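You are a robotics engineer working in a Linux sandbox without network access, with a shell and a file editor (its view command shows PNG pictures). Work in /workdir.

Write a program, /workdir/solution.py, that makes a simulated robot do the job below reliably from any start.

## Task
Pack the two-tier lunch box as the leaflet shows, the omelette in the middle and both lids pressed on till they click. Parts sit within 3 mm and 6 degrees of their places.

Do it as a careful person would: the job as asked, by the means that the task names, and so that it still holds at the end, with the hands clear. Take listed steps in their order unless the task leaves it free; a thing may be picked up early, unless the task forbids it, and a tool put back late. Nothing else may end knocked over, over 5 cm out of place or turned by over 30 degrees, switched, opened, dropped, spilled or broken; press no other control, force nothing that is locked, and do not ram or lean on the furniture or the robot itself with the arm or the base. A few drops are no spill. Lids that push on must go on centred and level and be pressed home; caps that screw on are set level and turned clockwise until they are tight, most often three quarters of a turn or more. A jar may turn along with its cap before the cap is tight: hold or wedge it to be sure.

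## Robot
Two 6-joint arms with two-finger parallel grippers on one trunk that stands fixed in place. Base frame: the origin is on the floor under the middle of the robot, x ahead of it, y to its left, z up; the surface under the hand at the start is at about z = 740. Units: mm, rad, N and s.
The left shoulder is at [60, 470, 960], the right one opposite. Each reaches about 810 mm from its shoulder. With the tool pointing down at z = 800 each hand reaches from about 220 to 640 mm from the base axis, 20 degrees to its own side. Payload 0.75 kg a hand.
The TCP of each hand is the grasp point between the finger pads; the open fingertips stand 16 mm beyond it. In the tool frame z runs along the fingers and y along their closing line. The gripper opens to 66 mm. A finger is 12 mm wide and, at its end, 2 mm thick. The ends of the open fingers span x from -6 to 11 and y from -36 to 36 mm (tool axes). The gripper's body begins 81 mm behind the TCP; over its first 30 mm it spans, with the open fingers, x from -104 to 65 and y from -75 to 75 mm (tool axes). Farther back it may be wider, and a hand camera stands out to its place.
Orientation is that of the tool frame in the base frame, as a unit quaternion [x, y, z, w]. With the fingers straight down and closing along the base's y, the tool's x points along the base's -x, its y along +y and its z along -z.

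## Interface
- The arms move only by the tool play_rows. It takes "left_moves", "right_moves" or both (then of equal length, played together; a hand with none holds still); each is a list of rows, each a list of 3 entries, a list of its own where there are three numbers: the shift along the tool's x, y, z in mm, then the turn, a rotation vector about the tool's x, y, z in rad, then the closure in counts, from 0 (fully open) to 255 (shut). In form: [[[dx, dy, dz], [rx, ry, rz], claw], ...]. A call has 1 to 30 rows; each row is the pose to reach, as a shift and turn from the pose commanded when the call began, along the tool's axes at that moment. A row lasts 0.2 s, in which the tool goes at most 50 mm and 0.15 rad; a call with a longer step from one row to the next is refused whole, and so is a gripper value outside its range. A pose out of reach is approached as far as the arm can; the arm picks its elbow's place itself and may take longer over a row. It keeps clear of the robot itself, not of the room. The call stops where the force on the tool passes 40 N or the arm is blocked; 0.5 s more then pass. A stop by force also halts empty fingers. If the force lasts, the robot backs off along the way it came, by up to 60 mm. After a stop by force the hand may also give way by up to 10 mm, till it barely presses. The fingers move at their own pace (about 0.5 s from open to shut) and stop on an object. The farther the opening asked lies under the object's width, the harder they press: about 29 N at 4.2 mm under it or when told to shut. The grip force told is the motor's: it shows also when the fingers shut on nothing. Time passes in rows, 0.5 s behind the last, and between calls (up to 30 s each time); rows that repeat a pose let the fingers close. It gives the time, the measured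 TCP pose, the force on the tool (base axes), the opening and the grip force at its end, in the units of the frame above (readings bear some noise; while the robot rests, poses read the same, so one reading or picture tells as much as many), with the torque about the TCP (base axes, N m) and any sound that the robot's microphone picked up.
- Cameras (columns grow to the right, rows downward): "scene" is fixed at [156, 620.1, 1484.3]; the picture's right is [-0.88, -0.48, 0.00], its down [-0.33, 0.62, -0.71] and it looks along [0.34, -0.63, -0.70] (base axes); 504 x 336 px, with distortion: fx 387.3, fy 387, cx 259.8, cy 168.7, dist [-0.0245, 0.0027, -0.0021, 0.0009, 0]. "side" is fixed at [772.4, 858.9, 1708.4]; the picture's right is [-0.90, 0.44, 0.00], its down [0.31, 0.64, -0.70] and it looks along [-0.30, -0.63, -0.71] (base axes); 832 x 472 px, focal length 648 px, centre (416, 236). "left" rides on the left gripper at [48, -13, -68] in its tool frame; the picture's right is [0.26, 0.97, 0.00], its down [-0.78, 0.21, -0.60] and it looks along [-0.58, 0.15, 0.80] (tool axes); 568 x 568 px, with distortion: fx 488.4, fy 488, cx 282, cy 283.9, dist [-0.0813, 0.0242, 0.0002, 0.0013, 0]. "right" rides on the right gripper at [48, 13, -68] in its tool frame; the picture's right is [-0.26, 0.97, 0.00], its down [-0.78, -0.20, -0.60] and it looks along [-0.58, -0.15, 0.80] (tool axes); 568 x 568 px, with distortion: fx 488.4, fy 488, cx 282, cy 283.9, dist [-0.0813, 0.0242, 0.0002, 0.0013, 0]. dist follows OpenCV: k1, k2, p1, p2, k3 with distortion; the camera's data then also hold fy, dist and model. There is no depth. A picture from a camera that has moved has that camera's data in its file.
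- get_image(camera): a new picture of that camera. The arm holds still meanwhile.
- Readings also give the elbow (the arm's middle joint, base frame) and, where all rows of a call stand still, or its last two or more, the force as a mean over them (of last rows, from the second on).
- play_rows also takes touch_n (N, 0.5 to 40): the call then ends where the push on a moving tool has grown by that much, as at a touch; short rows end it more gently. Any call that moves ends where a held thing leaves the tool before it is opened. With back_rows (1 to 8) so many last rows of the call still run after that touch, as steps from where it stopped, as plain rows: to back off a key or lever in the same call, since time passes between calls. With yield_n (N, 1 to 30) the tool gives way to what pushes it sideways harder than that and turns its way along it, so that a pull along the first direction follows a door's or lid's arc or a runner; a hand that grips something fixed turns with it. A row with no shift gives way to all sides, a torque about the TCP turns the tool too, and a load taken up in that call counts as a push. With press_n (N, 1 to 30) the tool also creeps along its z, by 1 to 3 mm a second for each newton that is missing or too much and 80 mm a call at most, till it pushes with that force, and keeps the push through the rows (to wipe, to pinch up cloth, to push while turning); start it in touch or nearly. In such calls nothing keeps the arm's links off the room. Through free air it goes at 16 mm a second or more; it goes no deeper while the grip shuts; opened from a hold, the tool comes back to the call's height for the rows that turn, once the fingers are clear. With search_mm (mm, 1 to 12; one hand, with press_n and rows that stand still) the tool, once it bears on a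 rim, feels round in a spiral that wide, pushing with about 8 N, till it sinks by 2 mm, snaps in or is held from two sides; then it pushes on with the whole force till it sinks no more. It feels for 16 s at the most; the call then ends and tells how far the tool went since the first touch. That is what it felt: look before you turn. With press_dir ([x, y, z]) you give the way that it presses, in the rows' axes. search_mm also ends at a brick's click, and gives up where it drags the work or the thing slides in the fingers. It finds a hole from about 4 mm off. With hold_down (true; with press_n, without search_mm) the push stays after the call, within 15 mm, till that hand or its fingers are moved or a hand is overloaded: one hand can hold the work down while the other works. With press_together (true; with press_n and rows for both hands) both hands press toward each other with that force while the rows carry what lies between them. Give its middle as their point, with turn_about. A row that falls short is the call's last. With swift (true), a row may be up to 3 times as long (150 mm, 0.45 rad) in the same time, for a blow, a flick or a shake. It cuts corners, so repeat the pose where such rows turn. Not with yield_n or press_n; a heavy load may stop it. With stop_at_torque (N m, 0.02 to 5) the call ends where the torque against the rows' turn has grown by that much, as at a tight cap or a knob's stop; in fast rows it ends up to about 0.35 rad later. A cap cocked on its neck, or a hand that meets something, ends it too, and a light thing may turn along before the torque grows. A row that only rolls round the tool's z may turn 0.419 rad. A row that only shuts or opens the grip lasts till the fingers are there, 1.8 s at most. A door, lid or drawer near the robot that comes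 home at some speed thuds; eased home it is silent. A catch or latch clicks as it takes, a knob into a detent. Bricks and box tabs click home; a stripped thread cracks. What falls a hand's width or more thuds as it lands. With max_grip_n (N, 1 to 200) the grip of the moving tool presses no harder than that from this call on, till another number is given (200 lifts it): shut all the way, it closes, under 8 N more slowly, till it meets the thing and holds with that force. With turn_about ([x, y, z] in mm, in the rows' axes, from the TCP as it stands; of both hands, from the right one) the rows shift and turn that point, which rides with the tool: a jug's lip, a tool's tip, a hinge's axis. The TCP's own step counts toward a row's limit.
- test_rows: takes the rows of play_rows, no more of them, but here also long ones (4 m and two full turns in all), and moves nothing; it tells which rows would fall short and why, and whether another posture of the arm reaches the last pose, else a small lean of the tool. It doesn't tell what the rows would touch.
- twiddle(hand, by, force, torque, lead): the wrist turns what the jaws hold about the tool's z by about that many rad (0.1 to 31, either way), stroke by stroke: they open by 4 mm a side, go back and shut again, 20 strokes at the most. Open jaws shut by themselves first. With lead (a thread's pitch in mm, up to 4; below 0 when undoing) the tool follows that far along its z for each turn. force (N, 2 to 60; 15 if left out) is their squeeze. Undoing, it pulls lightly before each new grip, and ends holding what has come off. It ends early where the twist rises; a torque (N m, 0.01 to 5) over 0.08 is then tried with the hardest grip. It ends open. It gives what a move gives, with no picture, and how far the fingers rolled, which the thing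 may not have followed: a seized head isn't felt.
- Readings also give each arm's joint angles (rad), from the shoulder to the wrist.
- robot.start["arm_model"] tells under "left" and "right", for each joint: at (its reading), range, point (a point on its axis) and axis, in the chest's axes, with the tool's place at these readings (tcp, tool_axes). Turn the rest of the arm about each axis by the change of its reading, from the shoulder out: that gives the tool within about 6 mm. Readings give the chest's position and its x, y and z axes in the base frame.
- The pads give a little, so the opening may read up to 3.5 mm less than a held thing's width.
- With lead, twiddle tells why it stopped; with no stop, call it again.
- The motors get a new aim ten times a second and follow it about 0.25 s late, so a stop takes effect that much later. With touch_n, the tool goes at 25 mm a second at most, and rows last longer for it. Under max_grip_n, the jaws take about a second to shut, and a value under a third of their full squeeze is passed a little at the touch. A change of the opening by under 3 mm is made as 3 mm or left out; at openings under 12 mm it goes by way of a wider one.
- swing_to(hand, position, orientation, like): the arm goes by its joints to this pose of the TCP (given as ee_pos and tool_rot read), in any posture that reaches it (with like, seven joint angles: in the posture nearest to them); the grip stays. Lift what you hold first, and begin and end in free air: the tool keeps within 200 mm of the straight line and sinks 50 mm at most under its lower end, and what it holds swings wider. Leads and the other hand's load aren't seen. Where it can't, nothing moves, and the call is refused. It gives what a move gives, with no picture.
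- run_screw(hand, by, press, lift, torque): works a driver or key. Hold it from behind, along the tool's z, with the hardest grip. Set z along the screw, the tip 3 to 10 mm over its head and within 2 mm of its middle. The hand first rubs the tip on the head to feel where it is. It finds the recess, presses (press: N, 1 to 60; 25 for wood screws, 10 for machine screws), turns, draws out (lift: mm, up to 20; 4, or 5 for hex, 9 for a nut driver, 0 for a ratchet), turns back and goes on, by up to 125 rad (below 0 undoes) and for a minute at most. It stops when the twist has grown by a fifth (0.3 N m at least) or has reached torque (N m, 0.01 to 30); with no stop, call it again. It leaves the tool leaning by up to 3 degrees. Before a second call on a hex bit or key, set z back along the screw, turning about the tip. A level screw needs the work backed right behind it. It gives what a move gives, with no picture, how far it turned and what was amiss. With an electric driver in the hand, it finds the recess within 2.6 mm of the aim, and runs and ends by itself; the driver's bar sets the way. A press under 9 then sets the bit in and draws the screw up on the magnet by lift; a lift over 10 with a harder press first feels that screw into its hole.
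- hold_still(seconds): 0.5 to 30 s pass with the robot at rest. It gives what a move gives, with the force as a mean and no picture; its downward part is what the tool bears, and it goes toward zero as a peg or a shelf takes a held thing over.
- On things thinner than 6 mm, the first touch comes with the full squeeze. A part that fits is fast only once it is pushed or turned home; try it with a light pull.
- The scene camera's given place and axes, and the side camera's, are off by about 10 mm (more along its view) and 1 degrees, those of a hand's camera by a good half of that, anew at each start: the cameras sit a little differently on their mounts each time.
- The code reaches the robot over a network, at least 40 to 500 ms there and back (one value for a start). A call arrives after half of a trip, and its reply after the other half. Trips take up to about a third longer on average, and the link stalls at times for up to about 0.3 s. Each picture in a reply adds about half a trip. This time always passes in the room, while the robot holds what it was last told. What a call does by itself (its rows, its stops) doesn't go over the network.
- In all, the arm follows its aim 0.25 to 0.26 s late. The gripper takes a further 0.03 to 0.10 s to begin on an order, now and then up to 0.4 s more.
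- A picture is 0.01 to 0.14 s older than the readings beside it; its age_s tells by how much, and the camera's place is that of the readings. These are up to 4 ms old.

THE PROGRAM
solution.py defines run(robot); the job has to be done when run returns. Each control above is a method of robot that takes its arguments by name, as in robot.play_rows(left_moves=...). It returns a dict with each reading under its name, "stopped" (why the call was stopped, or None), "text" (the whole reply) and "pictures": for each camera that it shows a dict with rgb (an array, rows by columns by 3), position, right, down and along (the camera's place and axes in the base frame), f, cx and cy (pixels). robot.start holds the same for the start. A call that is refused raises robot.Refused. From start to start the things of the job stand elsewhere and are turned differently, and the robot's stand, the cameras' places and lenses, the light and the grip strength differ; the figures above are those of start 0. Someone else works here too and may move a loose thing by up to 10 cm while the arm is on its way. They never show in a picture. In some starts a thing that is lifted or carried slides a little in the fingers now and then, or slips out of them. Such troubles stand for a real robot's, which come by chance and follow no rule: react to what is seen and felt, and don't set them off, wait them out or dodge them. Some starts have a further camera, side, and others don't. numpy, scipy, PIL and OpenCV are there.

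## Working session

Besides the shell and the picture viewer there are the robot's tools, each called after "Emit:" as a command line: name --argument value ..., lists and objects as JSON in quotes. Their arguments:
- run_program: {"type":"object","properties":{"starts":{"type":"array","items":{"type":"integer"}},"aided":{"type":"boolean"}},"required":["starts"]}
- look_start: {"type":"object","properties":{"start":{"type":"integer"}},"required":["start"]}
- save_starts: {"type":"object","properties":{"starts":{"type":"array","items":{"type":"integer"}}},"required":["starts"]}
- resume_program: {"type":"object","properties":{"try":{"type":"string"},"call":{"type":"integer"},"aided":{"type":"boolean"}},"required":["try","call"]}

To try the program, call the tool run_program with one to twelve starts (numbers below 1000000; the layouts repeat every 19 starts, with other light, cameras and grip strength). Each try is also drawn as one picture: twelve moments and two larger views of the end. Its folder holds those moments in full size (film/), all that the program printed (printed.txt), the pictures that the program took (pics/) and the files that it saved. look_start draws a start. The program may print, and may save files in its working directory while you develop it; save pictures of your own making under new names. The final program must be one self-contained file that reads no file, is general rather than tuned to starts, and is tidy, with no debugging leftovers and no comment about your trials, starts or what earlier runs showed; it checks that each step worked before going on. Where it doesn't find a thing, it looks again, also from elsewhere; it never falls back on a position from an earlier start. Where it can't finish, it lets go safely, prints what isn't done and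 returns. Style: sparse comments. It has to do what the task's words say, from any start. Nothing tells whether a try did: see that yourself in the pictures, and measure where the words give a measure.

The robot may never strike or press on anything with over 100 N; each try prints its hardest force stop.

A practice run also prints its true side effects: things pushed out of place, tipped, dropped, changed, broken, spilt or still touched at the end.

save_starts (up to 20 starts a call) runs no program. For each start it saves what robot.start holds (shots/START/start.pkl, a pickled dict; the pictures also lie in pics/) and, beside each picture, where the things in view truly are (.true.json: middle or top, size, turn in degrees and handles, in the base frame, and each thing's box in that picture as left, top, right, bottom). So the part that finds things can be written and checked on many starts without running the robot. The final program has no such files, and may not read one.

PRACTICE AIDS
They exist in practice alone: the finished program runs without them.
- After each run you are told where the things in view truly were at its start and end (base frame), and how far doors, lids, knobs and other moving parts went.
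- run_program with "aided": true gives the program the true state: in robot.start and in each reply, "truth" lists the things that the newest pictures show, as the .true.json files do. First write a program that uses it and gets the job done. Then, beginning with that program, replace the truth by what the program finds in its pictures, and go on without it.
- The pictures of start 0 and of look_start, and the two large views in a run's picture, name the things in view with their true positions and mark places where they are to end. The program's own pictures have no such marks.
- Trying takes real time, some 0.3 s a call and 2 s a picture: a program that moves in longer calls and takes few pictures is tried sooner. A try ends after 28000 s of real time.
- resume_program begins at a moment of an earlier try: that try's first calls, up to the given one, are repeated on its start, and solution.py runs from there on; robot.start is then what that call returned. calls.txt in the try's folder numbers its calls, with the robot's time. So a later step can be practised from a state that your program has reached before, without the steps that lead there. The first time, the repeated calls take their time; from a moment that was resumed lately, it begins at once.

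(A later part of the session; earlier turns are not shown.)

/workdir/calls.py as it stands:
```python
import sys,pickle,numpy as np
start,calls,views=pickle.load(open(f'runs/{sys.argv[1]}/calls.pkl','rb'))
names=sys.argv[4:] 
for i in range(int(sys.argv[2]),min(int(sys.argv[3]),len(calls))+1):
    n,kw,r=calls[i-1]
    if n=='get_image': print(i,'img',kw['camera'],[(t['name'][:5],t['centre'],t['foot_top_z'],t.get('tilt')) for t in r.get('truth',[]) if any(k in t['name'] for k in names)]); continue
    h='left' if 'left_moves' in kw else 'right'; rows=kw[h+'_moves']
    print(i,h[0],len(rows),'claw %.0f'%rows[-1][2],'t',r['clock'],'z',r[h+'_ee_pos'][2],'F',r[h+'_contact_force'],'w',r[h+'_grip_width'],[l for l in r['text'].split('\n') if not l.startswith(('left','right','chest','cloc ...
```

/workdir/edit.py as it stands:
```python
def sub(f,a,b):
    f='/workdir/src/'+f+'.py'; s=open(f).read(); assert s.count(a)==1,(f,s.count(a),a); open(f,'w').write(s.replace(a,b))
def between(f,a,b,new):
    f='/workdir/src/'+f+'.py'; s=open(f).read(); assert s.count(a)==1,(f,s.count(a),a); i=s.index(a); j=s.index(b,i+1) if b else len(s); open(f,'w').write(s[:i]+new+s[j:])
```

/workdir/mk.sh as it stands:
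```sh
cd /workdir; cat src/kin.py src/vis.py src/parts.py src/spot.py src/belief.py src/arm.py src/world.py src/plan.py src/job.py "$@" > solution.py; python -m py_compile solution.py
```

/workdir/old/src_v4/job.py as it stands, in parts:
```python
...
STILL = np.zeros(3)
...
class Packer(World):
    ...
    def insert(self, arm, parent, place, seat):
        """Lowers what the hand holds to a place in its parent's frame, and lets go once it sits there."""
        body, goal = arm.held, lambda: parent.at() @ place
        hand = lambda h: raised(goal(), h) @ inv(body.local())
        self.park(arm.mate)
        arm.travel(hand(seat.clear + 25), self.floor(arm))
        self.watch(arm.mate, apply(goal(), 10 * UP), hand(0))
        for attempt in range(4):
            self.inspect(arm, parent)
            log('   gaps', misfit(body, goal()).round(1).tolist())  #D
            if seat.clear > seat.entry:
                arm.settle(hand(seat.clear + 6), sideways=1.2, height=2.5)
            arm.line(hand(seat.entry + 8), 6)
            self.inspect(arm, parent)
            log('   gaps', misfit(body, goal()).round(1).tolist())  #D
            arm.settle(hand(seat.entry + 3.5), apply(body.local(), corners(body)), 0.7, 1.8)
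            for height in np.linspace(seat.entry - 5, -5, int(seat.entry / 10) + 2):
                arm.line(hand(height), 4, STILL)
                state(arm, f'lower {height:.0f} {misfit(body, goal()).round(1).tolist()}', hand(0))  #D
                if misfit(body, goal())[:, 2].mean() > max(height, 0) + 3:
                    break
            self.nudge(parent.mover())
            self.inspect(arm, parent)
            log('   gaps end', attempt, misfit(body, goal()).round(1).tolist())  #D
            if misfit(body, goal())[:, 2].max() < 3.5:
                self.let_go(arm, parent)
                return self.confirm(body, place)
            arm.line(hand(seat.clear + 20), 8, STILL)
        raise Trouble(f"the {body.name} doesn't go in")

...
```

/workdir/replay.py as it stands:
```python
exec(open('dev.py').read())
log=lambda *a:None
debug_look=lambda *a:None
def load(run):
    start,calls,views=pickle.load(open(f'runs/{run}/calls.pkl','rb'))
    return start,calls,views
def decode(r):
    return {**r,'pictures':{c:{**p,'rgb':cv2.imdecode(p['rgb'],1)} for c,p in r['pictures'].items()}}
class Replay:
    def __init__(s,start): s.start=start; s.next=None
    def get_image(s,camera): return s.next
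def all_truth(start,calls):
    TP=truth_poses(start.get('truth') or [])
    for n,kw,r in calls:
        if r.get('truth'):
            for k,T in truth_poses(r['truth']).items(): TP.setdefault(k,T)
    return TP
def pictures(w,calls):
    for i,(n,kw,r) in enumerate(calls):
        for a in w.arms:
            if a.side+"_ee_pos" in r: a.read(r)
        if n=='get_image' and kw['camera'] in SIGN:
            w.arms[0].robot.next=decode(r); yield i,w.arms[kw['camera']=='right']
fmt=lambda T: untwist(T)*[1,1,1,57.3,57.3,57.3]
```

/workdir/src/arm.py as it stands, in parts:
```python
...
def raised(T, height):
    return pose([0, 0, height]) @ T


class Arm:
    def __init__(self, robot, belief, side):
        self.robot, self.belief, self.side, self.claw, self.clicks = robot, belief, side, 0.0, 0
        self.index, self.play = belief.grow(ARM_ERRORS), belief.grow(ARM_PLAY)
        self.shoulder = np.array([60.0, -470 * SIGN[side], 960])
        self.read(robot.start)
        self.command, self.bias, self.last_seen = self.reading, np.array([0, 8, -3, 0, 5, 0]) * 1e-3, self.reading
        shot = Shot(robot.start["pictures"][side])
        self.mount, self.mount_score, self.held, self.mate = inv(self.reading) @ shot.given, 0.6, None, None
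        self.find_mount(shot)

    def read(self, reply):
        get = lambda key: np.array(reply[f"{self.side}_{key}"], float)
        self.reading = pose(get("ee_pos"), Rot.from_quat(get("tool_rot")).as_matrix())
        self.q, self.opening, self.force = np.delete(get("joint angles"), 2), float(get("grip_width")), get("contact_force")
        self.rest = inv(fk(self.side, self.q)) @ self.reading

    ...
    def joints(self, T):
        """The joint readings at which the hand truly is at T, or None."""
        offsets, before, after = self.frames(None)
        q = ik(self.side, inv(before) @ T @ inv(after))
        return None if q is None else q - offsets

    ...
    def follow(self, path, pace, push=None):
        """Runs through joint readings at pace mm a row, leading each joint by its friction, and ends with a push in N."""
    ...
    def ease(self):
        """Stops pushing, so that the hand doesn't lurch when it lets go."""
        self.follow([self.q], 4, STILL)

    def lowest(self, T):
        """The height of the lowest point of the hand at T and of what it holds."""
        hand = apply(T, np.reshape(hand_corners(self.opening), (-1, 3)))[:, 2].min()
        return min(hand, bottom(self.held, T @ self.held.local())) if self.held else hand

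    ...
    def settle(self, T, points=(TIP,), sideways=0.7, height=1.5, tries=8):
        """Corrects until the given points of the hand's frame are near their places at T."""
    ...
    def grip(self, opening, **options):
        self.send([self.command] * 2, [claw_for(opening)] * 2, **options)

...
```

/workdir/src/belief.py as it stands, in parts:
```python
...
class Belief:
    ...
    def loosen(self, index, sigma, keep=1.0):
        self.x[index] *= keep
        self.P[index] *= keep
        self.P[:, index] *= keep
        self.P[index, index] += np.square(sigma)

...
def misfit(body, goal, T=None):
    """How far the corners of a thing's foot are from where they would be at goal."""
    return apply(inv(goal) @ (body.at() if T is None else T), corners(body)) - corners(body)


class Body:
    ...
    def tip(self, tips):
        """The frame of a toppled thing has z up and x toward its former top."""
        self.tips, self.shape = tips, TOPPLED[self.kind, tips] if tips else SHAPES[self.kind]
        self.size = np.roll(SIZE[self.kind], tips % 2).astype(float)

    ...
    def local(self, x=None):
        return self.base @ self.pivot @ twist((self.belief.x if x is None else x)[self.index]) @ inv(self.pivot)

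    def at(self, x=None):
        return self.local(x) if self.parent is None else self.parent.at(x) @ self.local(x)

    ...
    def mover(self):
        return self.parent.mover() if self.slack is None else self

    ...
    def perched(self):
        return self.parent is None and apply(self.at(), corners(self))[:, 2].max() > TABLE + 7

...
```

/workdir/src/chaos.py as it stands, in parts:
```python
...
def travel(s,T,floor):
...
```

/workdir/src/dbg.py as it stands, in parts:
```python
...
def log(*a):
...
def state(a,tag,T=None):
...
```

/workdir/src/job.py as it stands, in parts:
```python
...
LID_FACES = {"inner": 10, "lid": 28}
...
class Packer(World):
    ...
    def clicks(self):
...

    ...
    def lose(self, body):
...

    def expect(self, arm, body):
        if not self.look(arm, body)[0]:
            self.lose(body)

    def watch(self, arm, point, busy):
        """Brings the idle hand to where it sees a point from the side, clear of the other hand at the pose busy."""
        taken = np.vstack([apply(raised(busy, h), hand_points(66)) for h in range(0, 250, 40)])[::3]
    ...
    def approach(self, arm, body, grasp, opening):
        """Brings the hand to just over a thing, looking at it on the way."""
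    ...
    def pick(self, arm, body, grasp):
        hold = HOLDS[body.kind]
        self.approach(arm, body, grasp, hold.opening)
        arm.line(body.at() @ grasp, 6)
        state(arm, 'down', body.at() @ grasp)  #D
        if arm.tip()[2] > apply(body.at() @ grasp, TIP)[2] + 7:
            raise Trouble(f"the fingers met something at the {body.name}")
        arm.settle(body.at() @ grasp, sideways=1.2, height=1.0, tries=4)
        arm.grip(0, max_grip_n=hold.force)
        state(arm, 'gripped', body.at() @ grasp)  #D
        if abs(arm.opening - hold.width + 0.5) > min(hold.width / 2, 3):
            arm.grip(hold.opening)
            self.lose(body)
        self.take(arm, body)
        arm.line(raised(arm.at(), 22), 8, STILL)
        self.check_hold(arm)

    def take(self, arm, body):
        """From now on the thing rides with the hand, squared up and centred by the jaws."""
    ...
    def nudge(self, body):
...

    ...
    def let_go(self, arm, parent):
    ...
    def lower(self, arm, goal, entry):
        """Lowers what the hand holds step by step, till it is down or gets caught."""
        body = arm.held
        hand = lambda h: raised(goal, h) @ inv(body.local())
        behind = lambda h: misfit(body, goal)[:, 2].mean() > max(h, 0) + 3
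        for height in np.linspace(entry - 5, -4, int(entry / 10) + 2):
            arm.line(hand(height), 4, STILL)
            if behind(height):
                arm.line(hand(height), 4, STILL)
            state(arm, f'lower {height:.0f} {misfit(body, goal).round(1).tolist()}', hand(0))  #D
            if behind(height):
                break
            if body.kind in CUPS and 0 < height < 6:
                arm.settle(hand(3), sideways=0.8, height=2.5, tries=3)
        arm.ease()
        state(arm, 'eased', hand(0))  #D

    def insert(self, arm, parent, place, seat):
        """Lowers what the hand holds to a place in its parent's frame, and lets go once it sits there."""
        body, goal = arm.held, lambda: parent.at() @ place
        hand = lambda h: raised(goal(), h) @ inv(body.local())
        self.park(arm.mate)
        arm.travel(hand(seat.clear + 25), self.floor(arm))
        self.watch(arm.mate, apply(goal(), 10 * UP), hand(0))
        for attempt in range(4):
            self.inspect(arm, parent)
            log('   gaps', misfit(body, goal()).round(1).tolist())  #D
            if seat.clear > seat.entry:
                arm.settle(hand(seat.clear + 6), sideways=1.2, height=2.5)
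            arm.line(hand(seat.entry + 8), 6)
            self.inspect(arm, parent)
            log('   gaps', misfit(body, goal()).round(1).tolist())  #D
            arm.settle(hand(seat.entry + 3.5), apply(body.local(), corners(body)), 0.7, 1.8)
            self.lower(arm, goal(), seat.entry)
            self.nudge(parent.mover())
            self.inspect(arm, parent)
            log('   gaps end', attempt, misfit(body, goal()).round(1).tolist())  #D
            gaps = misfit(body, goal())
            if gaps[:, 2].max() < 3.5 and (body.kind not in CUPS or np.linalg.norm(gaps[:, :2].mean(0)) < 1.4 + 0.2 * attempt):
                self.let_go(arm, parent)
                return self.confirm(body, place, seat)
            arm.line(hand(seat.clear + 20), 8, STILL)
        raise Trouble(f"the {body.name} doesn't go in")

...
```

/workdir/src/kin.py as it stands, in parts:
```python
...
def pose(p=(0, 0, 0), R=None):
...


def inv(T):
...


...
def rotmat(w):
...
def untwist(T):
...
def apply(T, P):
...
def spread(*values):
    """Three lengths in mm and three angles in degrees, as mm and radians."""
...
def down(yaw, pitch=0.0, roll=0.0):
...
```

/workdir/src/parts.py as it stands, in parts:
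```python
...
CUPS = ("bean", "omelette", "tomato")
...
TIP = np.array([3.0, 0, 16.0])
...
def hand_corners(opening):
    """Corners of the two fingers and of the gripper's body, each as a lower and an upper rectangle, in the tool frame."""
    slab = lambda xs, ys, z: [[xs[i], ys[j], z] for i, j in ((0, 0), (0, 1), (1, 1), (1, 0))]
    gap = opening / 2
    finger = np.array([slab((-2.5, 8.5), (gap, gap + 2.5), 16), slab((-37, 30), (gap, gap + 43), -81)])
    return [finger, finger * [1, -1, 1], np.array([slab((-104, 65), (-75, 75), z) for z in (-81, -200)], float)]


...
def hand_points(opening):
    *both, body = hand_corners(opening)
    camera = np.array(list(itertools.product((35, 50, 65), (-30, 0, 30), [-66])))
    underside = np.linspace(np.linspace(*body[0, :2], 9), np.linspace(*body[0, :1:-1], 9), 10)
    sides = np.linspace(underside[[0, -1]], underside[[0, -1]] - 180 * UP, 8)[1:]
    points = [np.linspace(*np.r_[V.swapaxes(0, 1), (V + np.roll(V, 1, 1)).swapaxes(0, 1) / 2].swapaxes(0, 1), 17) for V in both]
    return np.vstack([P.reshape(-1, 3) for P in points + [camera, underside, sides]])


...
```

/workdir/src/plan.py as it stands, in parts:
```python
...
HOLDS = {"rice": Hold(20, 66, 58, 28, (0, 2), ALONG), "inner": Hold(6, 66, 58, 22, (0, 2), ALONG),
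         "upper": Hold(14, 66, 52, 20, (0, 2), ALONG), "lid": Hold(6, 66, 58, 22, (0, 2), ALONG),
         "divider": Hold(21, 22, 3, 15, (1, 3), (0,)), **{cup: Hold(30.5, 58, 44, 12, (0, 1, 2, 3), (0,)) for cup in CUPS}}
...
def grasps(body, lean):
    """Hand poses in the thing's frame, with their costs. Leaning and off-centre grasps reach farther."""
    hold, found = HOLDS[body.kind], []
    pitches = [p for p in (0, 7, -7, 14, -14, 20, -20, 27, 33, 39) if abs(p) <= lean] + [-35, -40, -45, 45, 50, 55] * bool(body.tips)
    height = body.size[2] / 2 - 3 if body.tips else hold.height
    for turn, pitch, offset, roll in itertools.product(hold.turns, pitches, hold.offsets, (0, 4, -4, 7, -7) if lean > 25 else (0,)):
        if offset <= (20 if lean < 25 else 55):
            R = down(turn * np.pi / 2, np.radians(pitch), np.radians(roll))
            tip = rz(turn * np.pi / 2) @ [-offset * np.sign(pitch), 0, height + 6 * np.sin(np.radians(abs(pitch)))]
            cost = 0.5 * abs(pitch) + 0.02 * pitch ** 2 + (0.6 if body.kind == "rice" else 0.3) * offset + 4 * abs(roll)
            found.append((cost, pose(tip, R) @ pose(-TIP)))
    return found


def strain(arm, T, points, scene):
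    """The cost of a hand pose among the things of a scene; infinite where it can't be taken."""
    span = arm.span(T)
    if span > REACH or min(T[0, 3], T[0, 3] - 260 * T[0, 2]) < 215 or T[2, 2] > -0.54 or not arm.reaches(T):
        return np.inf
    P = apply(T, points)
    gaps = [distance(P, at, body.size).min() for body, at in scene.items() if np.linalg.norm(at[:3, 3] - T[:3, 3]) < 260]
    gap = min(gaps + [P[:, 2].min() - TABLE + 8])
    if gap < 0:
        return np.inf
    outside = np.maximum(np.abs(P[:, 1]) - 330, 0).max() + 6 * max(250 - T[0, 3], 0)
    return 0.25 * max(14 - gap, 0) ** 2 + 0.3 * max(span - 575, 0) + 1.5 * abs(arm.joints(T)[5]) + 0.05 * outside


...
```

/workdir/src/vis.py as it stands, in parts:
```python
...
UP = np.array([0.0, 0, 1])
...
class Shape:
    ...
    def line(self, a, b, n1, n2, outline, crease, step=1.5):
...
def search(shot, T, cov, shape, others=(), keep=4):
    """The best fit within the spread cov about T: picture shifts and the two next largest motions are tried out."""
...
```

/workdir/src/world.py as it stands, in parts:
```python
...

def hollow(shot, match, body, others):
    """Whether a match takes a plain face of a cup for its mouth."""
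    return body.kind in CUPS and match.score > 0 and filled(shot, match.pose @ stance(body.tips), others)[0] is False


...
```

View /workdir/v/a.png

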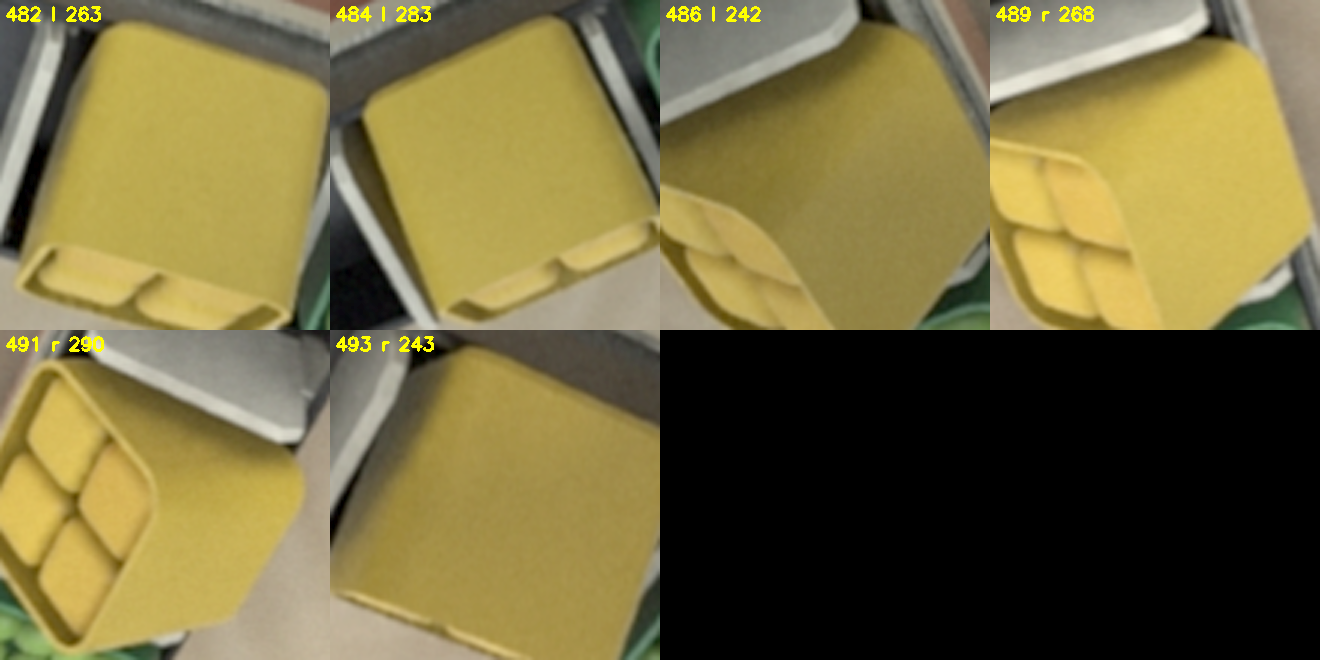

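```bash
cd /workdir; for r in "232 243" "271 280" "620 632"; do set -- $r; awk -F'[][]' -v a=$1 -v b=$2 '$2>=a && $2<=b' runs/016_start4/log.txt | grep -v hunt | cut -c1-210; echo; done; grep -E "fetch|aside" runs/016_start4/log.txt | awk -F'[][]' '$2>200 && $2<243 || $2>589 && $2<632'
```

```text
[233] look left inner*:0.89  | inner true [606.0, 142.0, 749.0] 171.0 tilt 0 d [-2.5 -7.8  0. ]
[242]     settle 8 [[4.6, -2.7, 8.2]]
[242] TROUBLE the left hand doesn't get to its place

[271]    spot rice [440.  18. 114.] 0.73 0.00 0.31 339
[271]    spot inner [446.  21. -66.] 0.78 0.93 0.93 257
[271]    new inner [445.6  20.5 -64.5] 1.16974055349245
[271]    spot rack [ 422.  174. -114.] 0.70 0.81 0.73 151
[271]    spot rack [422. 174. -24.] 0.70 0.00 0.52 161
[271]    spot rack [422. 174. 156.] 0.70 0.00 0.52 161
[271]    spot rack [422. 174.  66.] 0.70 0.81 0.73 152
[271] look left  
[271] site (np.float64(284.0), np.float64(-363.0)) False ['inner']
[271] aside inner right 28.84485810787031 [  26.8    0.    22.3   -0.  -166.    -0. ] [470. -60. 740.  -0.  -0. -90.]
[275] look right inner*:0.88  | inner true [448.0, 27.0, 749.0] 116.0 tilt 0 d [-1.8 -5.3  0. ]
[277] look right inner*:0.88  | inner true [448.0, 27.0, 749.0] 116.0 tilt 0 d [-2.3 -5.3  0. ]
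[278]     settle 0 [[-0.2, 0.8, -1.0]]
[279]    down z 759.0 err [ 3.   4.1 11.5  0.9 -0.9 -0.2] F [-8.4 -8.4  3.7] open 66.1
[279] TROUBLE the fingers met something at the inner

[620]    spot lid [ 626. -111.   96.] 0.72 0.86 0.86 348
[620]    spot omelette [ 446. -120. -114.] 0.96 0.00 0.40 175
[620]    spot tomato [590. -60.  24.] 0.70 0.00 0.18 176
[620]    spot tomato [ 596. -156.   54.] 0.69 0.00 0.16 176
[620]    spot tomato [593. -99.  36.] 0.67 0.00 0.08 187
[620] look right  
[622]    spot bean [353. -57.   0.] 0.87 0.73 0.70 131
[622]    spot bean [353. -57. -90.] 0.87 0.00 0.70 133
[622]    spot bean [353. -57.  90.] 0.87 0.63 0.69 135
[622]    spot bean [353. -57. 180.] 0.87 0.00 0.71 124
[622]    spot omelette [ 449. -123. -114.] 0.95 0.00 0.40 186
[622]    spot tomato [590. -72.  36.] 0.71 0.00 0.16 177
[622]    spot tomato [ 593. -111.   54.] 0.66 0.00 0.08 188
[622] look right  
[624]    spot lid [ 623. -108.   96.] 0.70 0.86 0.86 337
[624]    spot omelette [ 446. -117. -114.] 0.95 0.00 0.33 186
[624]    spot tomato [ 596. -144.   54.] 0.70 0.00 0.15 177
[624]    spot tomato [587. -51.  18.] 0.69 0.00 0.18 177
[624]    spot tomato [ 593. -105.   54.] 0.67 0.00 0.07 188
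[624] look right  
[627]    spot bean [353. -60.   0.] 0.84 0.82 0.88 134
[627]    spot bean [353. -60. -90.] 0.84 0.00 0.87 143
[627]    spot bean [353. -60.  90.] 0.84 0.00 0.88 133
[627]    spot bean [353. -60. 180.] 0.84 0.00 0.79 154
[627]    spot lid [ 611. -117.   96.] 0.71 0.77 0.77 281
[627]    spot omelette [ 434. -114. -108.] 0.85 0.00 0.37 177
[627]    spot tomato [ 587. -147.  -18.] 0.80 0.00 0.19 177
[627]    spot tomato [584. -81.   0.] 0.76 0.00 0.18 176
[627] look left  
[629]    spot bean [353. -63.   0.] 0.80 0.78 0.69 84
[629]    spot bean [353. -63. -90.] 0.80 0.00 0.75 116
[629]    spot bean [353. -63.  90.] 0.80 0.00 0.77 107
[629]    spot bean [353. -63. 180.] 0.80 0.00 0.74 119
[629]    spot omelette [ 446. -114. -138.] 0.89 0.00 0.35 188
[629]    spot tomato [ 338. -294.    0.] 0.81 0.73 0.73 189
[629] look left  
[631] TROUBLE the left arm: a pose is out of reach

[227] fetch inner left 43.2231814582656 [ -1.    0.   23.7   0.  166.    0. ]
```

```bash
cd /workdir; python calls.py 016_start4 233 243; python calls.py 016_start4 629 632; python - <<'E'
exec(open('replay.py').read())
start,calls,views=load('016_start4')
np.set_printoptions(precision=2,suppress=True,linewidth=200)
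for i in (630,631): r=calls[i-1][2]; print(r['left_ee_pos'],r['left_joint angles'],calls[i-1][1]['left_moves'][-1])
for i in range(234,243): r=calls[i-1][2]; print(r['left_ee_pos'],r['left_joint angles'],r['left_contact_force'])
v=[v for v in views if v[0]==277][0]
_,side,cam,mount,op,P,mate,mop=v
for k,T in P.items(): print(k,fmt(T).round(1))
G=pose([26.8,0,22.3],rotmat(np.radians([0,-166,0]))); T=P['inner']@G
for V in hand_corners(66): print(apply(T,V.reshape(-1,3)).round(0).tolist())
print(calls[278][2]['right_ft_torque'])
E
```

```text
233 img left []
234 l 3 claw 0 t 579.8 z 779.9 F [9.9, -5.7, -1.5] w 66.1 []
235 l 3 claw 0 t 581.0 z 778.7 F [11.2, -7.0, -2.7] w 66.1 []
236 l 3 claw 0 t 582.3 z 786.1 F [8.6, -5.9, -1.9] w 66.1 []
237 l 3 claw 0 t 583.5 z 784.6 F [10.3, -6.8, -2.4] w 66.1 []
238 l 3 claw 0 t 584.7 z 787.5 F [3.9, -3.2, -1.6] w 66.1 []
239 l 4 claw 0 t 586.2 z 789.1 F [4.2, -2.9, -2.1] w 66.1 []
240 l 4 claw 0 t 587.6 z 792.4 F [5.6, -5.4, -1.6] w 66.1 []
241 l 4 claw 0 t 589.0 z 791.2 F [9.4, -7.6, -2.2] w 66.1 []
242 l 4 claw 0 t 590.4 z 790.6 F [11.5, -7.4, -1.1] w 66.1 []
243 l 3 claw 0 t 591.7 z 790.7 F [10.4, -6.1, -1.4] w 66.1 []
629 img left []
630 l 22 claw 0 t 1304.3 z 918.1 F [-1.8, 6.0, -0.2] w 66.1 []
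631 l 4 claw 0 t 1305.2 z 919.8 F [-1.7, 3.6, 1.3] w 66.1 []
632 l 3 claw 0 t 1306.5 z 918.0 F [-0.3, 1.4, 1.3] w 66.1 []
[278.9, -105.3, 918.1] [1.368, 1.101, 0.0, 0.309, -0.522, 1.625, 1.286] [[-139.73831872319332, -115.2393392029552, 40.20607906503915], [-0.39076194433365546, -0.3858213088280898, -1.4522181652108388], 0.0]
[279.2, -106.9, 919.8] [1.368, 1.126, 0.0, 0.257, -0.52, 1.644, 1.278] [[12.018935502852628, -4.405237361344248, 34.072686564516744], [-0.0078051565987898195, 0.006918567236658356, -0.00438190919147818], 0.0]
[608.9, 139.2, 779.9] [0.579, 1.194, 0.0, 0.518, -0.127, 1.216, 0.426] [9.9, -5.7, -1.5]
[608.1, 139.7, 778.7] [0.579, 1.175, 0.0, 0.559, -0.129, 1.19, 0.426] [11.2, -7.0, -2.7]
[610.1, 138.8, 786.1] [0.579, 1.176, 0.0, 0.532, -0.131, 1.21, 0.426] [8.6, -5.9, -1.9]
[609.8, 138.2, 784.6] [0.579, 1.168, 0.0, 0.553, -0.127, 1.19, 0.426] [10.3, -6.8, -2.4]
[610.2, 138.2, 787.5] [0.579, 1.157, 0.0, 0.567, -0.129, 1.18, 0.422] [3.9, -3.2, -1.6]
[610.8, 138.9, 789.1] [0.579, 1.155, 0.0, 0.564, -0.134, 1.185, 0.426] [4.2, -2.9, -2.1]
[612.4, 137.2, 792.4] [0.579, 1.155, 0.0, 0.557, -0.131, 1.185, 0.424] [5.6, -5.4, -1.6]
[611.2, 137.1, 791.2] [0.579, 1.152, 0.0, 0.565, -0.126, 1.18, 0.421] [9.4, -7.6, -2.2]
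[611.3, 138.8, 790.6] [0.579, 1.148, 0.0, 0.576, -0.133, 1.175, 0.424] [11.5, -7.4, -1.1]
rice [349.6  -1.4 740.    0.   -0.   89.9]
lid [ 633.8 -109.5  740.    -0.    -0.    93.9]
inner [445.7  21.7 740.   -0.    0.  -64.3]
upper [624.2 283.4 740.   -0.    0.   -2.2]
rack [ 425.7  180.   740.     0.     0.  -113.6]
divider1 [ 417.4  161.3  750.     1.1    0.8 -113.7]
divider2 [ 434.4  199.3  750.     0.9    0.6 -113.9]
bean [ 489.7 -217.2  740.    -0.    -0.   -90.3]
omelette [ 379.7 -180.4  740.    -0.    -0.    64.8]
tomato [ 340.6 -283.   740.     0.    -0.    12.1]
[[486.0, 13.0, 746.0], [489.0, 14.0, 746.0], [484.0, 24.0, 749.0], [482.0, 23.0, 749.0], [511.0, -38.0, 832.0], [550.0, -19.0, 832.0], [522.0, 39.0, 848.0], [483.0, 20.0, 848.0]]
[[427.0, -15.0, 746.0], [425.0, -17.0, 746.0], [420.0, -7.0, 749.0], [422.0, -6.0, 749.0], [452.0, -67.0, 832.0], [413.0, -85.0, 832.0], [385.0, -27.0, 848.0], [423.0, -8.0, 848.0]]
[[442.0, -144.0, 816.0], [577.0, -78.0, 816.0], [506.0, 69.0, 857.0], [371.0, 4.0, 857.0], [455.0, -169.0, 931.0], [590.0, -104.0, 931.0], [519.0, 43.0, 972.0], [383.0, -22.0, 972.0]]
[-0.07, 0.1, -0.02]
```

```bash
cd /workdir; cp -r src old/src_v7; cat edit.py; python - <<'E'
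from edit import *
# always press
between('job','''        for x in (0, 45, -45):
            if self.clicks() == self.heard:''','''        self.belief.loosen(body.index, spread(0.5, 0.5, 1.5''','''        for x in (0, 45, -45):
            over = lambda h: pose(apply(body.at(), np.array([x, 0, LID_FACES[body.kind] + h])), down(yaw)) @ pose(-TIP)
            arm.travel(over(50), arm.lowest(over(50)))
            self.expect(arm, body)
            arm.grip(0, max_grip_n=200)
            arm.settle(over(6), sideways=1.2, height=2)
            arm.line(over(-2), 4, STILL)
            for force in range(5, 36, 5):
                if force <= 20 or self.clicks() == self.heard:
                    arm.line(over(-2), 4, -force * UP)
                    state(arm, f'press {force}', over(0))  #D
            arm.line(over(0), 4, STILL)
            arm.line(over(50), 10, STILL)
            arm.grip(66)
            self.nudge(body.mover())
            if self.clicks() > self.heard:
                break
''')
E
sed -n '/def press/,/def tow/p' src/job.py
```

```text
def sub(f,a,b):
    f='/workdir/src/'+f+'.py'; s=open(f).read(); assert s.count(a)==1,(f,s.count(a),a); open(f,'w').write(s.replace(a,b))
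def between(f,a,b,new):
    f='/workdir/src/'+f+'.py'; s=open(f).read(); assert s.count(a)==1,(f,s.count(a),a); i=s.index(a); j=s.index(b,i+1) if b else len(s); open(f,'w').write(s[:i]+new+s[j:])
    def press(self, body):
        """Presses on a lid with shut fingers till it clicks."""
        arm = min(self.arms, key=lambda a: a.tip()[2] + np.linalg.norm(a.tip() - body.at()[:3, 3]))
        place = pose([0, 0, SEATS[body.kind].height], rz(np.pi * np.round(heading(body.local()) / np.pi)))
        yaw = heading(arm.at()) + np.pi
        for x in (0, 45, -45):
            over = lambda h: pose(apply(body.at(), np.array([x, 0, LID_FACES[body.kind] + h])), down(yaw)) @ pose(-TIP)
            arm.travel(over(50), arm.lowest(over(50)))
            self.expect(arm, body)
            arm.grip(0, max_grip_n=200)
            arm.settle(over(6), sideways=1.2, height=2)
            arm.line(over(-2), 4, STILL)
            for force in range(5, 36, 5):
                if force <= 20 or self.clicks() == self.heard:
                    arm.line(over(-2), 4, -force * UP)
                    state(arm, f'press {force}', over(0))  #D
            arm.line(over(0), 4, STILL)
            arm.line(over(50), 10, STILL)
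            arm.grip(66)
            self.nudge(body.mover())
            if self.clicks() > self.heard:
                break
        self.belief.loosen(body.index, spread(0.5, 0.5, 1.5, 1, 0.7, 0.5))
        self.confirm(body, place, SEATS[body.kind])
        if self.clicks() == self.heard:
            raise Trouble(f"the {body.name} doesn't click")

    def tow(self, body, move):
```

```bash
cd /workdir; python - <<'E'
from edit import *
sub('job','''        hold = HOLDS[body.kind]
        self.approach(arm, body, grasp, hold.opening)
''','''        hold = HOLDS[body.kind]
        arm.failed.append(body.at() @ grasp)
        self.approach(arm, body, grasp, hold.opening)
''')
sub('job','''            self.lose(body)
        self.take(arm, body)
''','''            self.lose(body)
        arm.failed.pop()
        self.take(arm, body)
''')
sub('arm','''self.robot, self.belief, self.side, self.claw, self.clicks = robot, belief, side, 0.0, 0''',
 '''self.robot, self.belief, self.side, self.claw, self.clicks, self.failed = robot, belief, side, 0.0, 0, []''')
sub('plan','''    if gap < 0:
        return np.inf
''','''    failures = sum(np.linalg.norm(untwist(inv(F) @ T) * [1, 1, 1, 100, 100, 100]) < 20 for F in arm.failed)
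    if gap < 0 or failures > 1:
        return np.inf
''')
sub('plan','''+ 1.5 * abs(arm.joints(T)[5]) + 0.05 * outside''','''+ 1.5 * abs(arm.joints(T)[5]) + 0.05 * outside + 15 * failures''')
sub('plan','''    for turn, pitch, offset, roll in itertools.product(hold.turns, pitches, hold.offsets, (0, 4, -4, 7, -7) if lean > 25 else (0,)):''',
'''    offsets = hold.offsets + (12,) * (body.kind in CUPS and body.perched())
    for turn, pitch, offset, roll in itertools.product(hold.turns, pitches, offsets, (0, 4, -4, 7, -7) if lean > 25 else (0,)):''')
sub('parts','''np.array([slab((-104, 65), (-75, 75), z) for z in (-81, -200)], float)''','''np.array([slab((-108, 67), (-77, 77), z) for z in (-79, -200)], float)''')
sub('parts','''- 180 * UP, 8)[1:]''','''- 180 * UP, 13)[1:]''')
sub('job','''        for height in np.linspace(entry - 5, -4, int(entry / 10) + 2):''','''        for height in np.linspace(entry - 5, -2 if body.kind in CUPS else -4, int(entry / 10) + 2):''')
sub('job','''np.linalg.norm(gaps[:, :2].mean(0)) < 1.4 + 0.2 * attempt):''','''np.hypot(*gaps[:, :2].mean(0) * self.freedom(place)) < 1.4 + 0.2 * attempt):''')
E
grep -n "0\.5" src/world.py | head; cat t_plan2.py | head -40
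```

```text
6:SIGHT = {"inner": 0.74, "rice": 0.58, "upper": 0.58}
45:            self.things[name].put(self.things["rack"], pose([x, 0, RACK_FLOOR]), spread(0.5, 0.8, 0.1, 1, 2, 1))
70:        if match.score > (0.5 if wanted else 0.62) and not self.belief.update(arm, body, match, FINE):
83:        shown = [b for b, score in scores.items() if (score or 0) > (0.5 if b in wanted else 0.62)]
95:        if match.score < SIGHT.get(lead.kind, 0.61) or match.count < 60 + 0.5 * lead.size[0] or hollow(shot, match, lead, others):
101:        return (match.score + backing) / 2 * (backing > 0.5), match
import sys; A=sys.argv[1:]; sys.argv=sys.argv[:1]
exec(open('t_plan.py').read())
def set_down(s,arm,goal):
    b=arm.held; arm.held=None
    if goal[2,2]<.5:
        T=goal@stance(b.tips)@inv(stance(b.tips-1)); assert abs(T[2,3]-740)<.01 and T[2,2]>.999; b.tip(b.tips-1); b.lay(T,1,1); s.out[-1]+='^'
    else: s.out[-1]='['+s.out[-1]+']'; b.lay(goal,1,1)
Dry.set_down=set_down
for seed in map(int,A):
  for i in range(19):
    w=layout(i,0); rng=np.random.default_rng(seed*100+i); k=rng.integers(4,7)
    for n,x in STEPS[:k]: w.pack(w.things[n],x)
    b=w.things[STEPS[k][0]]; b.tip(1+(rng.random()<.2)); a=rng.random(); c=a*b.at()[:2,3]+(1-a)*w.things['rice'].at()[:2,3]
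    while True:
        T=pose([*(c+rng.normal(0,50,2)),740],rz(rng.uniform(0,7)))
        if room(b,T[None],{o:o.at() for o in w.roots()},EDGES[i])[0].min()>1: break
    b.lay(T,1,1); w.out=[]; t0=time.time(); tips=b.tips
    try: w.tidy()
    except Trouble as t: w.out.append('FAIL '+str(t))
    print(seed,i,tips,T[:2,3].round(),'%.0f'%np.degrees(heading(T)),'gap %.0f'%room(b,T[None],{o:o.at() for o in w.roots()},EDGES[i])[0].min(),' '.join(w.out),'%.0fs'%(time.time()-t0),flush=True)
```

```bash
cd /workdir; python - <<'E'
from edit import *
sub('job','''np.hypot(*gaps[:, :2].mean(0) * self.freedom(place)) < 1.4 + 0.2 * attempt):''','''np.linalg.norm(gaps[:, :2].mean(0)) < 1.4 + 0.2 * attempt):''')
E
python - <<'E'
import re,glob,collections,numpy as np
st=collections.defaultdict(list); pl=collections.defaultdict(list)
for f in sorted(glob.glob('/workdir/runs/01[3-6]_*/log.txt')):
    last=None
    for l in open(f):
        m=re.search(r'gaps end (\d)',l)
        if m: last=int(m[1])
        m=re.search(r'placed (\w+) \[.*?\] \[(.*)\]',l)
        if m and last is not None:
            k=m[1].rstrip('12'); k='cup' if k in('bean','omelette','tomato') else k
            st[k].append(last); last=None; pl[k].append([float(x) for x in m[2].split()])
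for k in st: 
    p=np.array(pl[k]); print(k,np.bincount(st[k]),'off',np.percentile(np.hypot(p[:,0],p[:,1]),[50,90,100]).round(1),'yaw',np.abs(p[:,5]).max())
E
```

```text
inner [29  2] off [0.7 1.  1.5] yaw 0.5
upper [29  2] off [0.4 0.8 1. ] yaw 0.4
divider [59  8] off [0.7 1.3 4.3] yaw 1.0
cup [52 16  2] off [1.  1.7 2. ] yaw 0.7
lid [19  1  2] off [0.6 1.1 1.2] yaw 0.3
```

```bash
cd /workdir; python - <<'E'
import re,glob,collections,numpy as np
rows=[]
for f in sorted(glob.glob('/workdir/runs/01[3-6]_*/log.txt')):
    cur=None; L=open(f).read().split('\n'); 
    for i,l in enumerate(L):
        m=re.search(r'fetch (\w+)',l)
        if m: cur=m[1]
        if cur in('bean','omelette','tomato') and 'lower -4' in l and 'settle' in L[i-1]:
            s=np.array(eval(L[i-1].split('settle')[1].split(None,1)[1]))[0]
            g=lambda l:np.array([float(x) for x in re.search(r'err \[(.*?)\]',l)[1].split()])[:3]
            e=[x for x in L[i+1:i+4] if 'eased' in x]; 
            ge=[x for x in L[i+1:i+12] if 'gaps end' in x]
            if e and ge: 
                G=np.array(eval(ge[0].split('gaps end')[1].split(None,1)[1])).mean(0)
                rows.append(np.r_[s,g(l),g(e[0]),G])
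R=np.array(rows); n=lambda a:np.percentile(np.hypot(a[:,0],a[:,1]),[50,75,90,100]).round(1)
print(len(R),'settled',n(R[:,:2]),'down',n(R[:,3:5]),'eased',n(R[:,6:8]),'seen',n(R[:,9:11]))
print('mean',R.mean(0).round(2)); print('sd',R.std(0).round(2))
print('step1',n(R[:,3:5]-R[:,:2]),'step2',n(R[:,6:8]-R[:,3:5]))
E
```

```text
93 settled [0.6 0.8 0.9 1.6] down [0.8 1.2 1.6 2.3] eased [1.  1.6 2.2 3.7] seen [1.2 1.5 1.9 3.3]
mean [ 0.05 -0.04  1.08  0.41  0.13  0.14  0.59  0.21  0.55  0.24 -0.01  0.66]
sd [0.44 0.5  1.05 0.56 0.76 0.7  0.71 0.97 0.84 0.81 1.05 0.72]
step1 [0.9 1.4 1.7 2.9] step2 [0.4 0.8 1.1 1.5]
```

```bash
cd /workdir; python - <<'E'
from edit import *
sub('job','''            gaps = misfit(body, goal())
            if gaps[:, 2].max() < 3.5 and (body.kind not in CUPS or np.linalg.norm(gaps[:, :2].mean(0)) < 1.4 + 0.2 * attempt):
                self.let_go(arm, parent)
''','''            if misfit(body, goal())[:, 2].max() < 3.5:
                if body.kind in CUPS:
                    self.centre(arm, goal())
                self.let_go(arm, parent)
''')
sub('job','''    def insert(self, arm, parent, place, seat):''','''    def centre(self, arm, goal):
        """Sets a cup down anew, aiming against its last slide, till it stands in the middle of its place."""
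        body, aim = arm.held, goal
        for attempt in range(5):
            off = misfit(body, goal).mean(0) * [1, 1, 0]
            log('   centre', attempt, misfit(body, goal).mean(0))  #D
            if np.linalg.norm(off) < 1.1 + 0.15 * attempt:
                return
            aim = aim @ pose(-0.4 * off)
            arm.settle(raised(aim, 3) @ inv(body.local()), sideways=0.7, height=1.5, tries=4)
            arm.line(raised(aim, -1.5) @ inv(body.local()), 4, STILL)
            arm.ease()

    def insert(self, arm, parent, place, seat):''')
sub('world','''        if match.score > (0.5 if wanted else 0.62) and''','''        if match.score > clear(body, wanted) and''')
sub('world','''if (score or 0) > (0.5 if b in wanted else 0.62)]''','''if (score or 0) > clear(b, b in wanted)]''')
sub('world','''def hollow(shot''','''def clear(body, wanted):
    """The score from which on a match counts."""
    return 0.62 if not wanted else 0.36 if body.tips else 0.5


def hollow(shot''')
E
grep -n "clear" src/*.py | grep -v "^src/exp" | cut -c1-140
```

```text
src/job.py:3:Seat = namedtuple("Seat", "parent height entry clear play")
src/job.py:94:        """Brings the idle hand to where it sees a point from the side, clear of the other hand at the pose busy."""
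src/job.py:240:        arm.travel(hand(seat.clear + 25), self.floor(arm))
src/job.py:245:            if seat.clear > seat.entry:
src/job.py:246:                arm.settle(hand(seat.clear + 6), sideways=1.2, height=2.5)
src/job.py:260:            arm.line(hand(seat.clear + 20), 8, STILL)
src/job.py:333:            self.tow(body, move) if move else self.clear_way(body)
src/job.py:344:    def clear_way(self, body):
src/job.py:381:                self.clear_way(body)
src/job.py:398:        """Gets the hands clear and empty, and finds whatever has gone astray."""
src/job.py:416:        """Lets go of whatever the hand still holds, as low over its old place as it will go, and clears the table."""
src/plan.py:144:    """Fingertips on top of a thing that can't be grasped, and a clear way to draw it to where it can; or None."""
src/plan.py:157:                clear = all(strain(move.arm, P @ move.grasp, hand_points(TOW_OPENING), rest) < np.inf for P in way[1::2])
src/plan.py:158:                if clear and (room(body, way, scene, edges) > gaps).all() and picks(arms, body, {**scene, body: way[-2]}, le
src/spot.py:90:        clear = shot.sees(uv) & (X[:, 2] > 15) & (unit(X) @ T[:3, :3] @ R[:, 2] < -0.25)
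src/spot.py:92:            clear &= ~other.hides(back[:3, 3], apply(back, X), 3)
src/spot.py:93:        if clear.mean() > 0.6:
src/spot.py:94:            level = np.log(lookup(shot.rgb, uv[clear]) + 10).mean(1)
src/spot.py:95:            grain = level - grid[clear] @ np.linalg.lstsq(grid[clear], level, rcond=None)[0]
src/spot.py:96:        found.append(bool(np.median(np.abs(grain)) > 0.05) if clear.mean() > 0.6 else None)
src/vis.py:165:    """Offsets and strengths of the clearest colour steps along each normal."""
src/world.py:14:def clear(body, wanted):
src/world.py:75:        if match.score > clear(body, wanted) and not self.belief.update(arm, body, match, FINE):
src/world.py:88:        shown = [b for b, score in scores.items() if (score or 0) > clear(b, b in wanted)]
```

```bash
cd /workdir; sed -i 's/def clear(body, wanted)/def pass_mark(body, wanted)/; s/> clear(b/> pass_mark(b/' src/world.py; for f in runs/01[3-6]_*/log.txt; do python - "$f" <<'E'
import sys,re,numpy as np
cur=None;L=open(sys.argv[1]).read().split('\n')
for i,l in enumerate(L):
    m=re.search(r'fetch (\w+)',l)
    if m: cur=m[1]
    if 'gaps end' in l and cur not in('bean','omelette','tomato'):
        G=np.array(eval(l.split('gaps end')[1].split(None,1)[1]))
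        if G[:,2].max()>=3.5:
            lo=[x for x in L[max(0,i-14):i] if ' lower ' in x][-1]
            Gl=np.array(eval(re.search(r'\[\[.*\]\]',lo)[0]))
            print(sys.argv[1][5:16],l.split()[0],cur,'end xy',G[:,:2].mean(0).round(1),'z',G[:,2],'| lower',lo.split()[2],Gl[:,:2].mean(0).round(1),Gl[:,2],re.search(r'F \[.*?\]',lo)[0])
E
done
```

```text
013_start62 [219] divider1 end xy [ 0.4 -1.6] z [4.4 1.  4.4 1. ] | lower -4 [-0.4 -1.2] [-0.1 -0.1 -0.1 -0.1] F [-0.5  1.3  6.6]
013_start63 [131] inner end xy [0.  1.2] z [8.  8.1 8.6 8.8] | lower 1 [-0.2  0.8] [7.3 7.4 7.1 7.2] F [-0.6  2.9  7.1]
013_start63 [295] divider1 end xy [-0.4 -0.4] z [4.9 5.9 5.  5.9] | lower 5 [-0.4 -0.1] [9.3 9.  9.3 9. ] F [-4.2  7.7 -0.2]
013_start64 [221] divider2 end xy [ 0.9 -2.6] z [ 3.8 -0.6  3.8 -0.6] | lower -4 [ 0.2 -0.9] [0.3 0.1 0.3 0.1] F [-1.8  2.2  5.8]
013_start67 [336] divider1 end xy [ 1.6 -2.1] z [29.6 29.5 29.7 29.5] | lower 23 [ 1.3 -0.9] [27.8 27.5 27.8 27.6] F [-4.3  5.9 -0.8]
013_start67 [375] divider1 end xy [ 2.3 -0.5] z [13.  13.  13.1 13. ] | lower 7 [1.4 0.4] [12.9 13.  12.9 13. ] F [-3.   4.5  9.1]
013_start67 [388] divider1 end xy [1.6 0.8] z [14.1 13.9 14.1 14. ] | lower 7 [1.  0.6] [12.6 12.7 12.6 12.7] F [-2.9  4.6  8. ]
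013_start67 [400] divider1 end xy [3.2 2. ] z [14.  14.3 14.  14.3] | lower 7 [2.6 2.3] [13.3 13.7 13.3 13.7] F [-3.7  4.3 10.4]
013_start67 [414] divider1 end xy [0.8 1.3] z [14.3 14.8 14.3 14.8] | lower 7 [1.4 1.1] [13.8 14.  13.8 14. ] F [-0.1  1.4 13.5]
013_start67 [435] divider1 end xy [1.2 0.7] z [15.3 16.  15.3 16. ] | lower 7 [1.1 0.9] [14.1 14.3 14.2 14.3] F [-2.8  3.4 12.1]
013_start67 [447] divider1 end xy [0.2 1.3] z [15.4 16.6 15.4 16.6] | lower 7 [1.4 0.9] [14.9 15.1 14.9 15.2] F [-1.3  1.2 12.9]
013_start67 [459] divider1 end xy [3.  1.7] z [14.7 15.9 14.7 16. ] | lower 7 [3.2 1.9] [13.8 14.1 13.9 14.1] F [-1.9  0.5 10.7]
013_start67 [474] divider1 end xy [-0.8  0.6] z [15.1 16.4 15.  16.4] | lower 7 [1.1 0.4] [13.2 13.3 13.2 13.3] F [-2.5  2.  14.9]
013_start68 [460] lid end xy [ 3.4 -2.8] z [9.4 9.3 9.  9. ] | lower -4 [1.  0.3] [2.5 2.5 3.1 3.1] F [-0.2 -1.5 10.1]
013_start68 [477] lid end xy [ 0.4 -0.8] z [3.3 3.3 3.7 3.7] | lower -4 [ 0.3 -0.8] [1.3 1.2 1.7 1.7] F [0.5 1.9 9.5]
013_start70 [339] divider1 end xy [-3.2 -0.3] z [11.3 11.1 11.3 11.1] | lower 7 [-3.5 -0.7] [11.1 10.9 11.1 10.9] F [-3.8  5.6 10.1]
013_start70 [408] divider1 end xy [-3.1 -2.1] z [12.  12.1 12.  12.1] | lower 7 [-3.2 -1.3] [11.4 11.3 11.4 11.3] F [-1.8  3.3 12.2]
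013_start70 [421] divider1 end xy [-1.8 -2.3] z [11.6 11.7 11.6 11.7] | lower 7 [-2.3 -1.7] [11.7 11.5 11.6 11.5] F [-0.9  3.  10.8]
013_start70 [434] divider1 end xy [-1.4 -0.7] z [11.9 12.1 11.9 12.1] | lower 7 [-2.4 -0.9] [11.4 11.2 11.3 11.2] F [-2.2  3.  14.4]
013_start70 [448] divider1 end xy [-2.3 -1.5] z [11.2 11.6 11.1 11.5] | lower 7 [-2.8 -1.4] [11.3 11.2 11.2 11.2] F [-2.1  3.4 12.8]
014_start75 [172] upper end xy [-0.7 -0.4] z [ 5.4  5.1 -0.5 -0.8] | lower -4 [-2.6 -1.8] [4.7 4.2 1.4 0.9] F [ 0.5 -1.5  3.5]
014_start75 [259] divider2 end xy [0.4 0.7] z [17.5 17.9 17.5 17.9] | lower 14 [0.4 0.5] [17.  17.2 17.  17.2] F [ 1.  -2.7  0.5]
014_start78 [196] divider1 end xy [0.5 0.6] z [14.9 14.9 14.9 14.9] | lower 14 [-0.2  0.6] [17.9 18.  17.9 18. ] F [ 3.2 -6.3 -0.1]
016_start2/ [205] upper end xy [0.7 0.2] z [1.6 2.  3.2 3.6] | lower -4 [2.6 2.1] [1.5 1.8 3.4 3.7] F [-0.7  0.   0.4]
016_start2/ [555] lid end xy [ 1.  -0.6] z [3.  2.7 3.8 3.5] | lower -4 [ 0.7 -0.4] [1.5 1.3 2.3 2.1] F [0.4 0.8 4.9]
016_start2/ [568] lid end xy [ 1.2 -0.6] z [3.1 2.9 3.7 3.5] | lower -4 [ 1.1 -0.8] [1.3 1.  2.3 2. ] F [ 1.6  2.7 10.8]
016_start4/ [344] inner end xy [-0.4  0.2] z [3.5 3.6 4.6 4.7] | lower -4 [-0.6  0.6] [3.8 3.9 3.6 3.7] F [-0.2 -2.5 12.9]
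016_start4/ [448] divider1 end xy [0.3 1.2] z [20.  20.3 20.  20.3] | lower 14 [0.4 0.9] [17.9 18.  17.9 18. ] F [-4.4  7.4 -0.5]
016_start6/ [540] lid end xy [0.  0.6] z [5.  4.9 4.8 4.7] | lower -4 [0.3 0.5] [1.  1.  1.4 1.4] F [0.6 1.3 9.5]
016_start7/ [186] divider1 end xy [0.  0.6] z [16.7 16.5 16.6 16.5] | lower 14 [-0.1 -0.9] [17.7 17.2 17.7 17.2] F [-2.1  4.3  1.9]
```

```bash
cd /workdir; python - <<'E'
from edit import *
sub('arm','''        self.follow([self.q], 4, STILL)
''','''        q, tip = self.q, self.tip()
        self.follow([q], 4, STILL)
        if np.linalg.norm(self.tip() - tip) > 1.5:
            self.bias += np.clip(self.q - q, -0.008, 0.008)
            self.follow([q], 4, STILL)
''')
E
export OMP_NUM_THREADS=1 OPENBLAS_NUM_THREADS=1; sh mk.sh src/dbg.py; (timeout 500 python t_plan2.py 1 > v/p2.txt 2>&1 &) ; timeout 500 python t_plan.py > v/p1.txt 2>&1; sleep 20; cut -c1-170 v/p1.txt | tail -22; cut -c1-150 v/p2.txt
```

```text
Traceback (most recent call last):
  File "/workdir/t_plan2.py", line 12, in <module>
    for n,x in STEPS[:k]: w.pack(w.things[n],x)
                          ~~~~~~^^^^^^^^^^^^^^^
  File "<string>", line 391, in pack
  File "<string>", line 324, in fetch
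  File "<string>", line 48, in picks
  File "<string>", line 19, in grasps
TypeError: can't multiply sequence by non-int of type 'numpy.bool'
```

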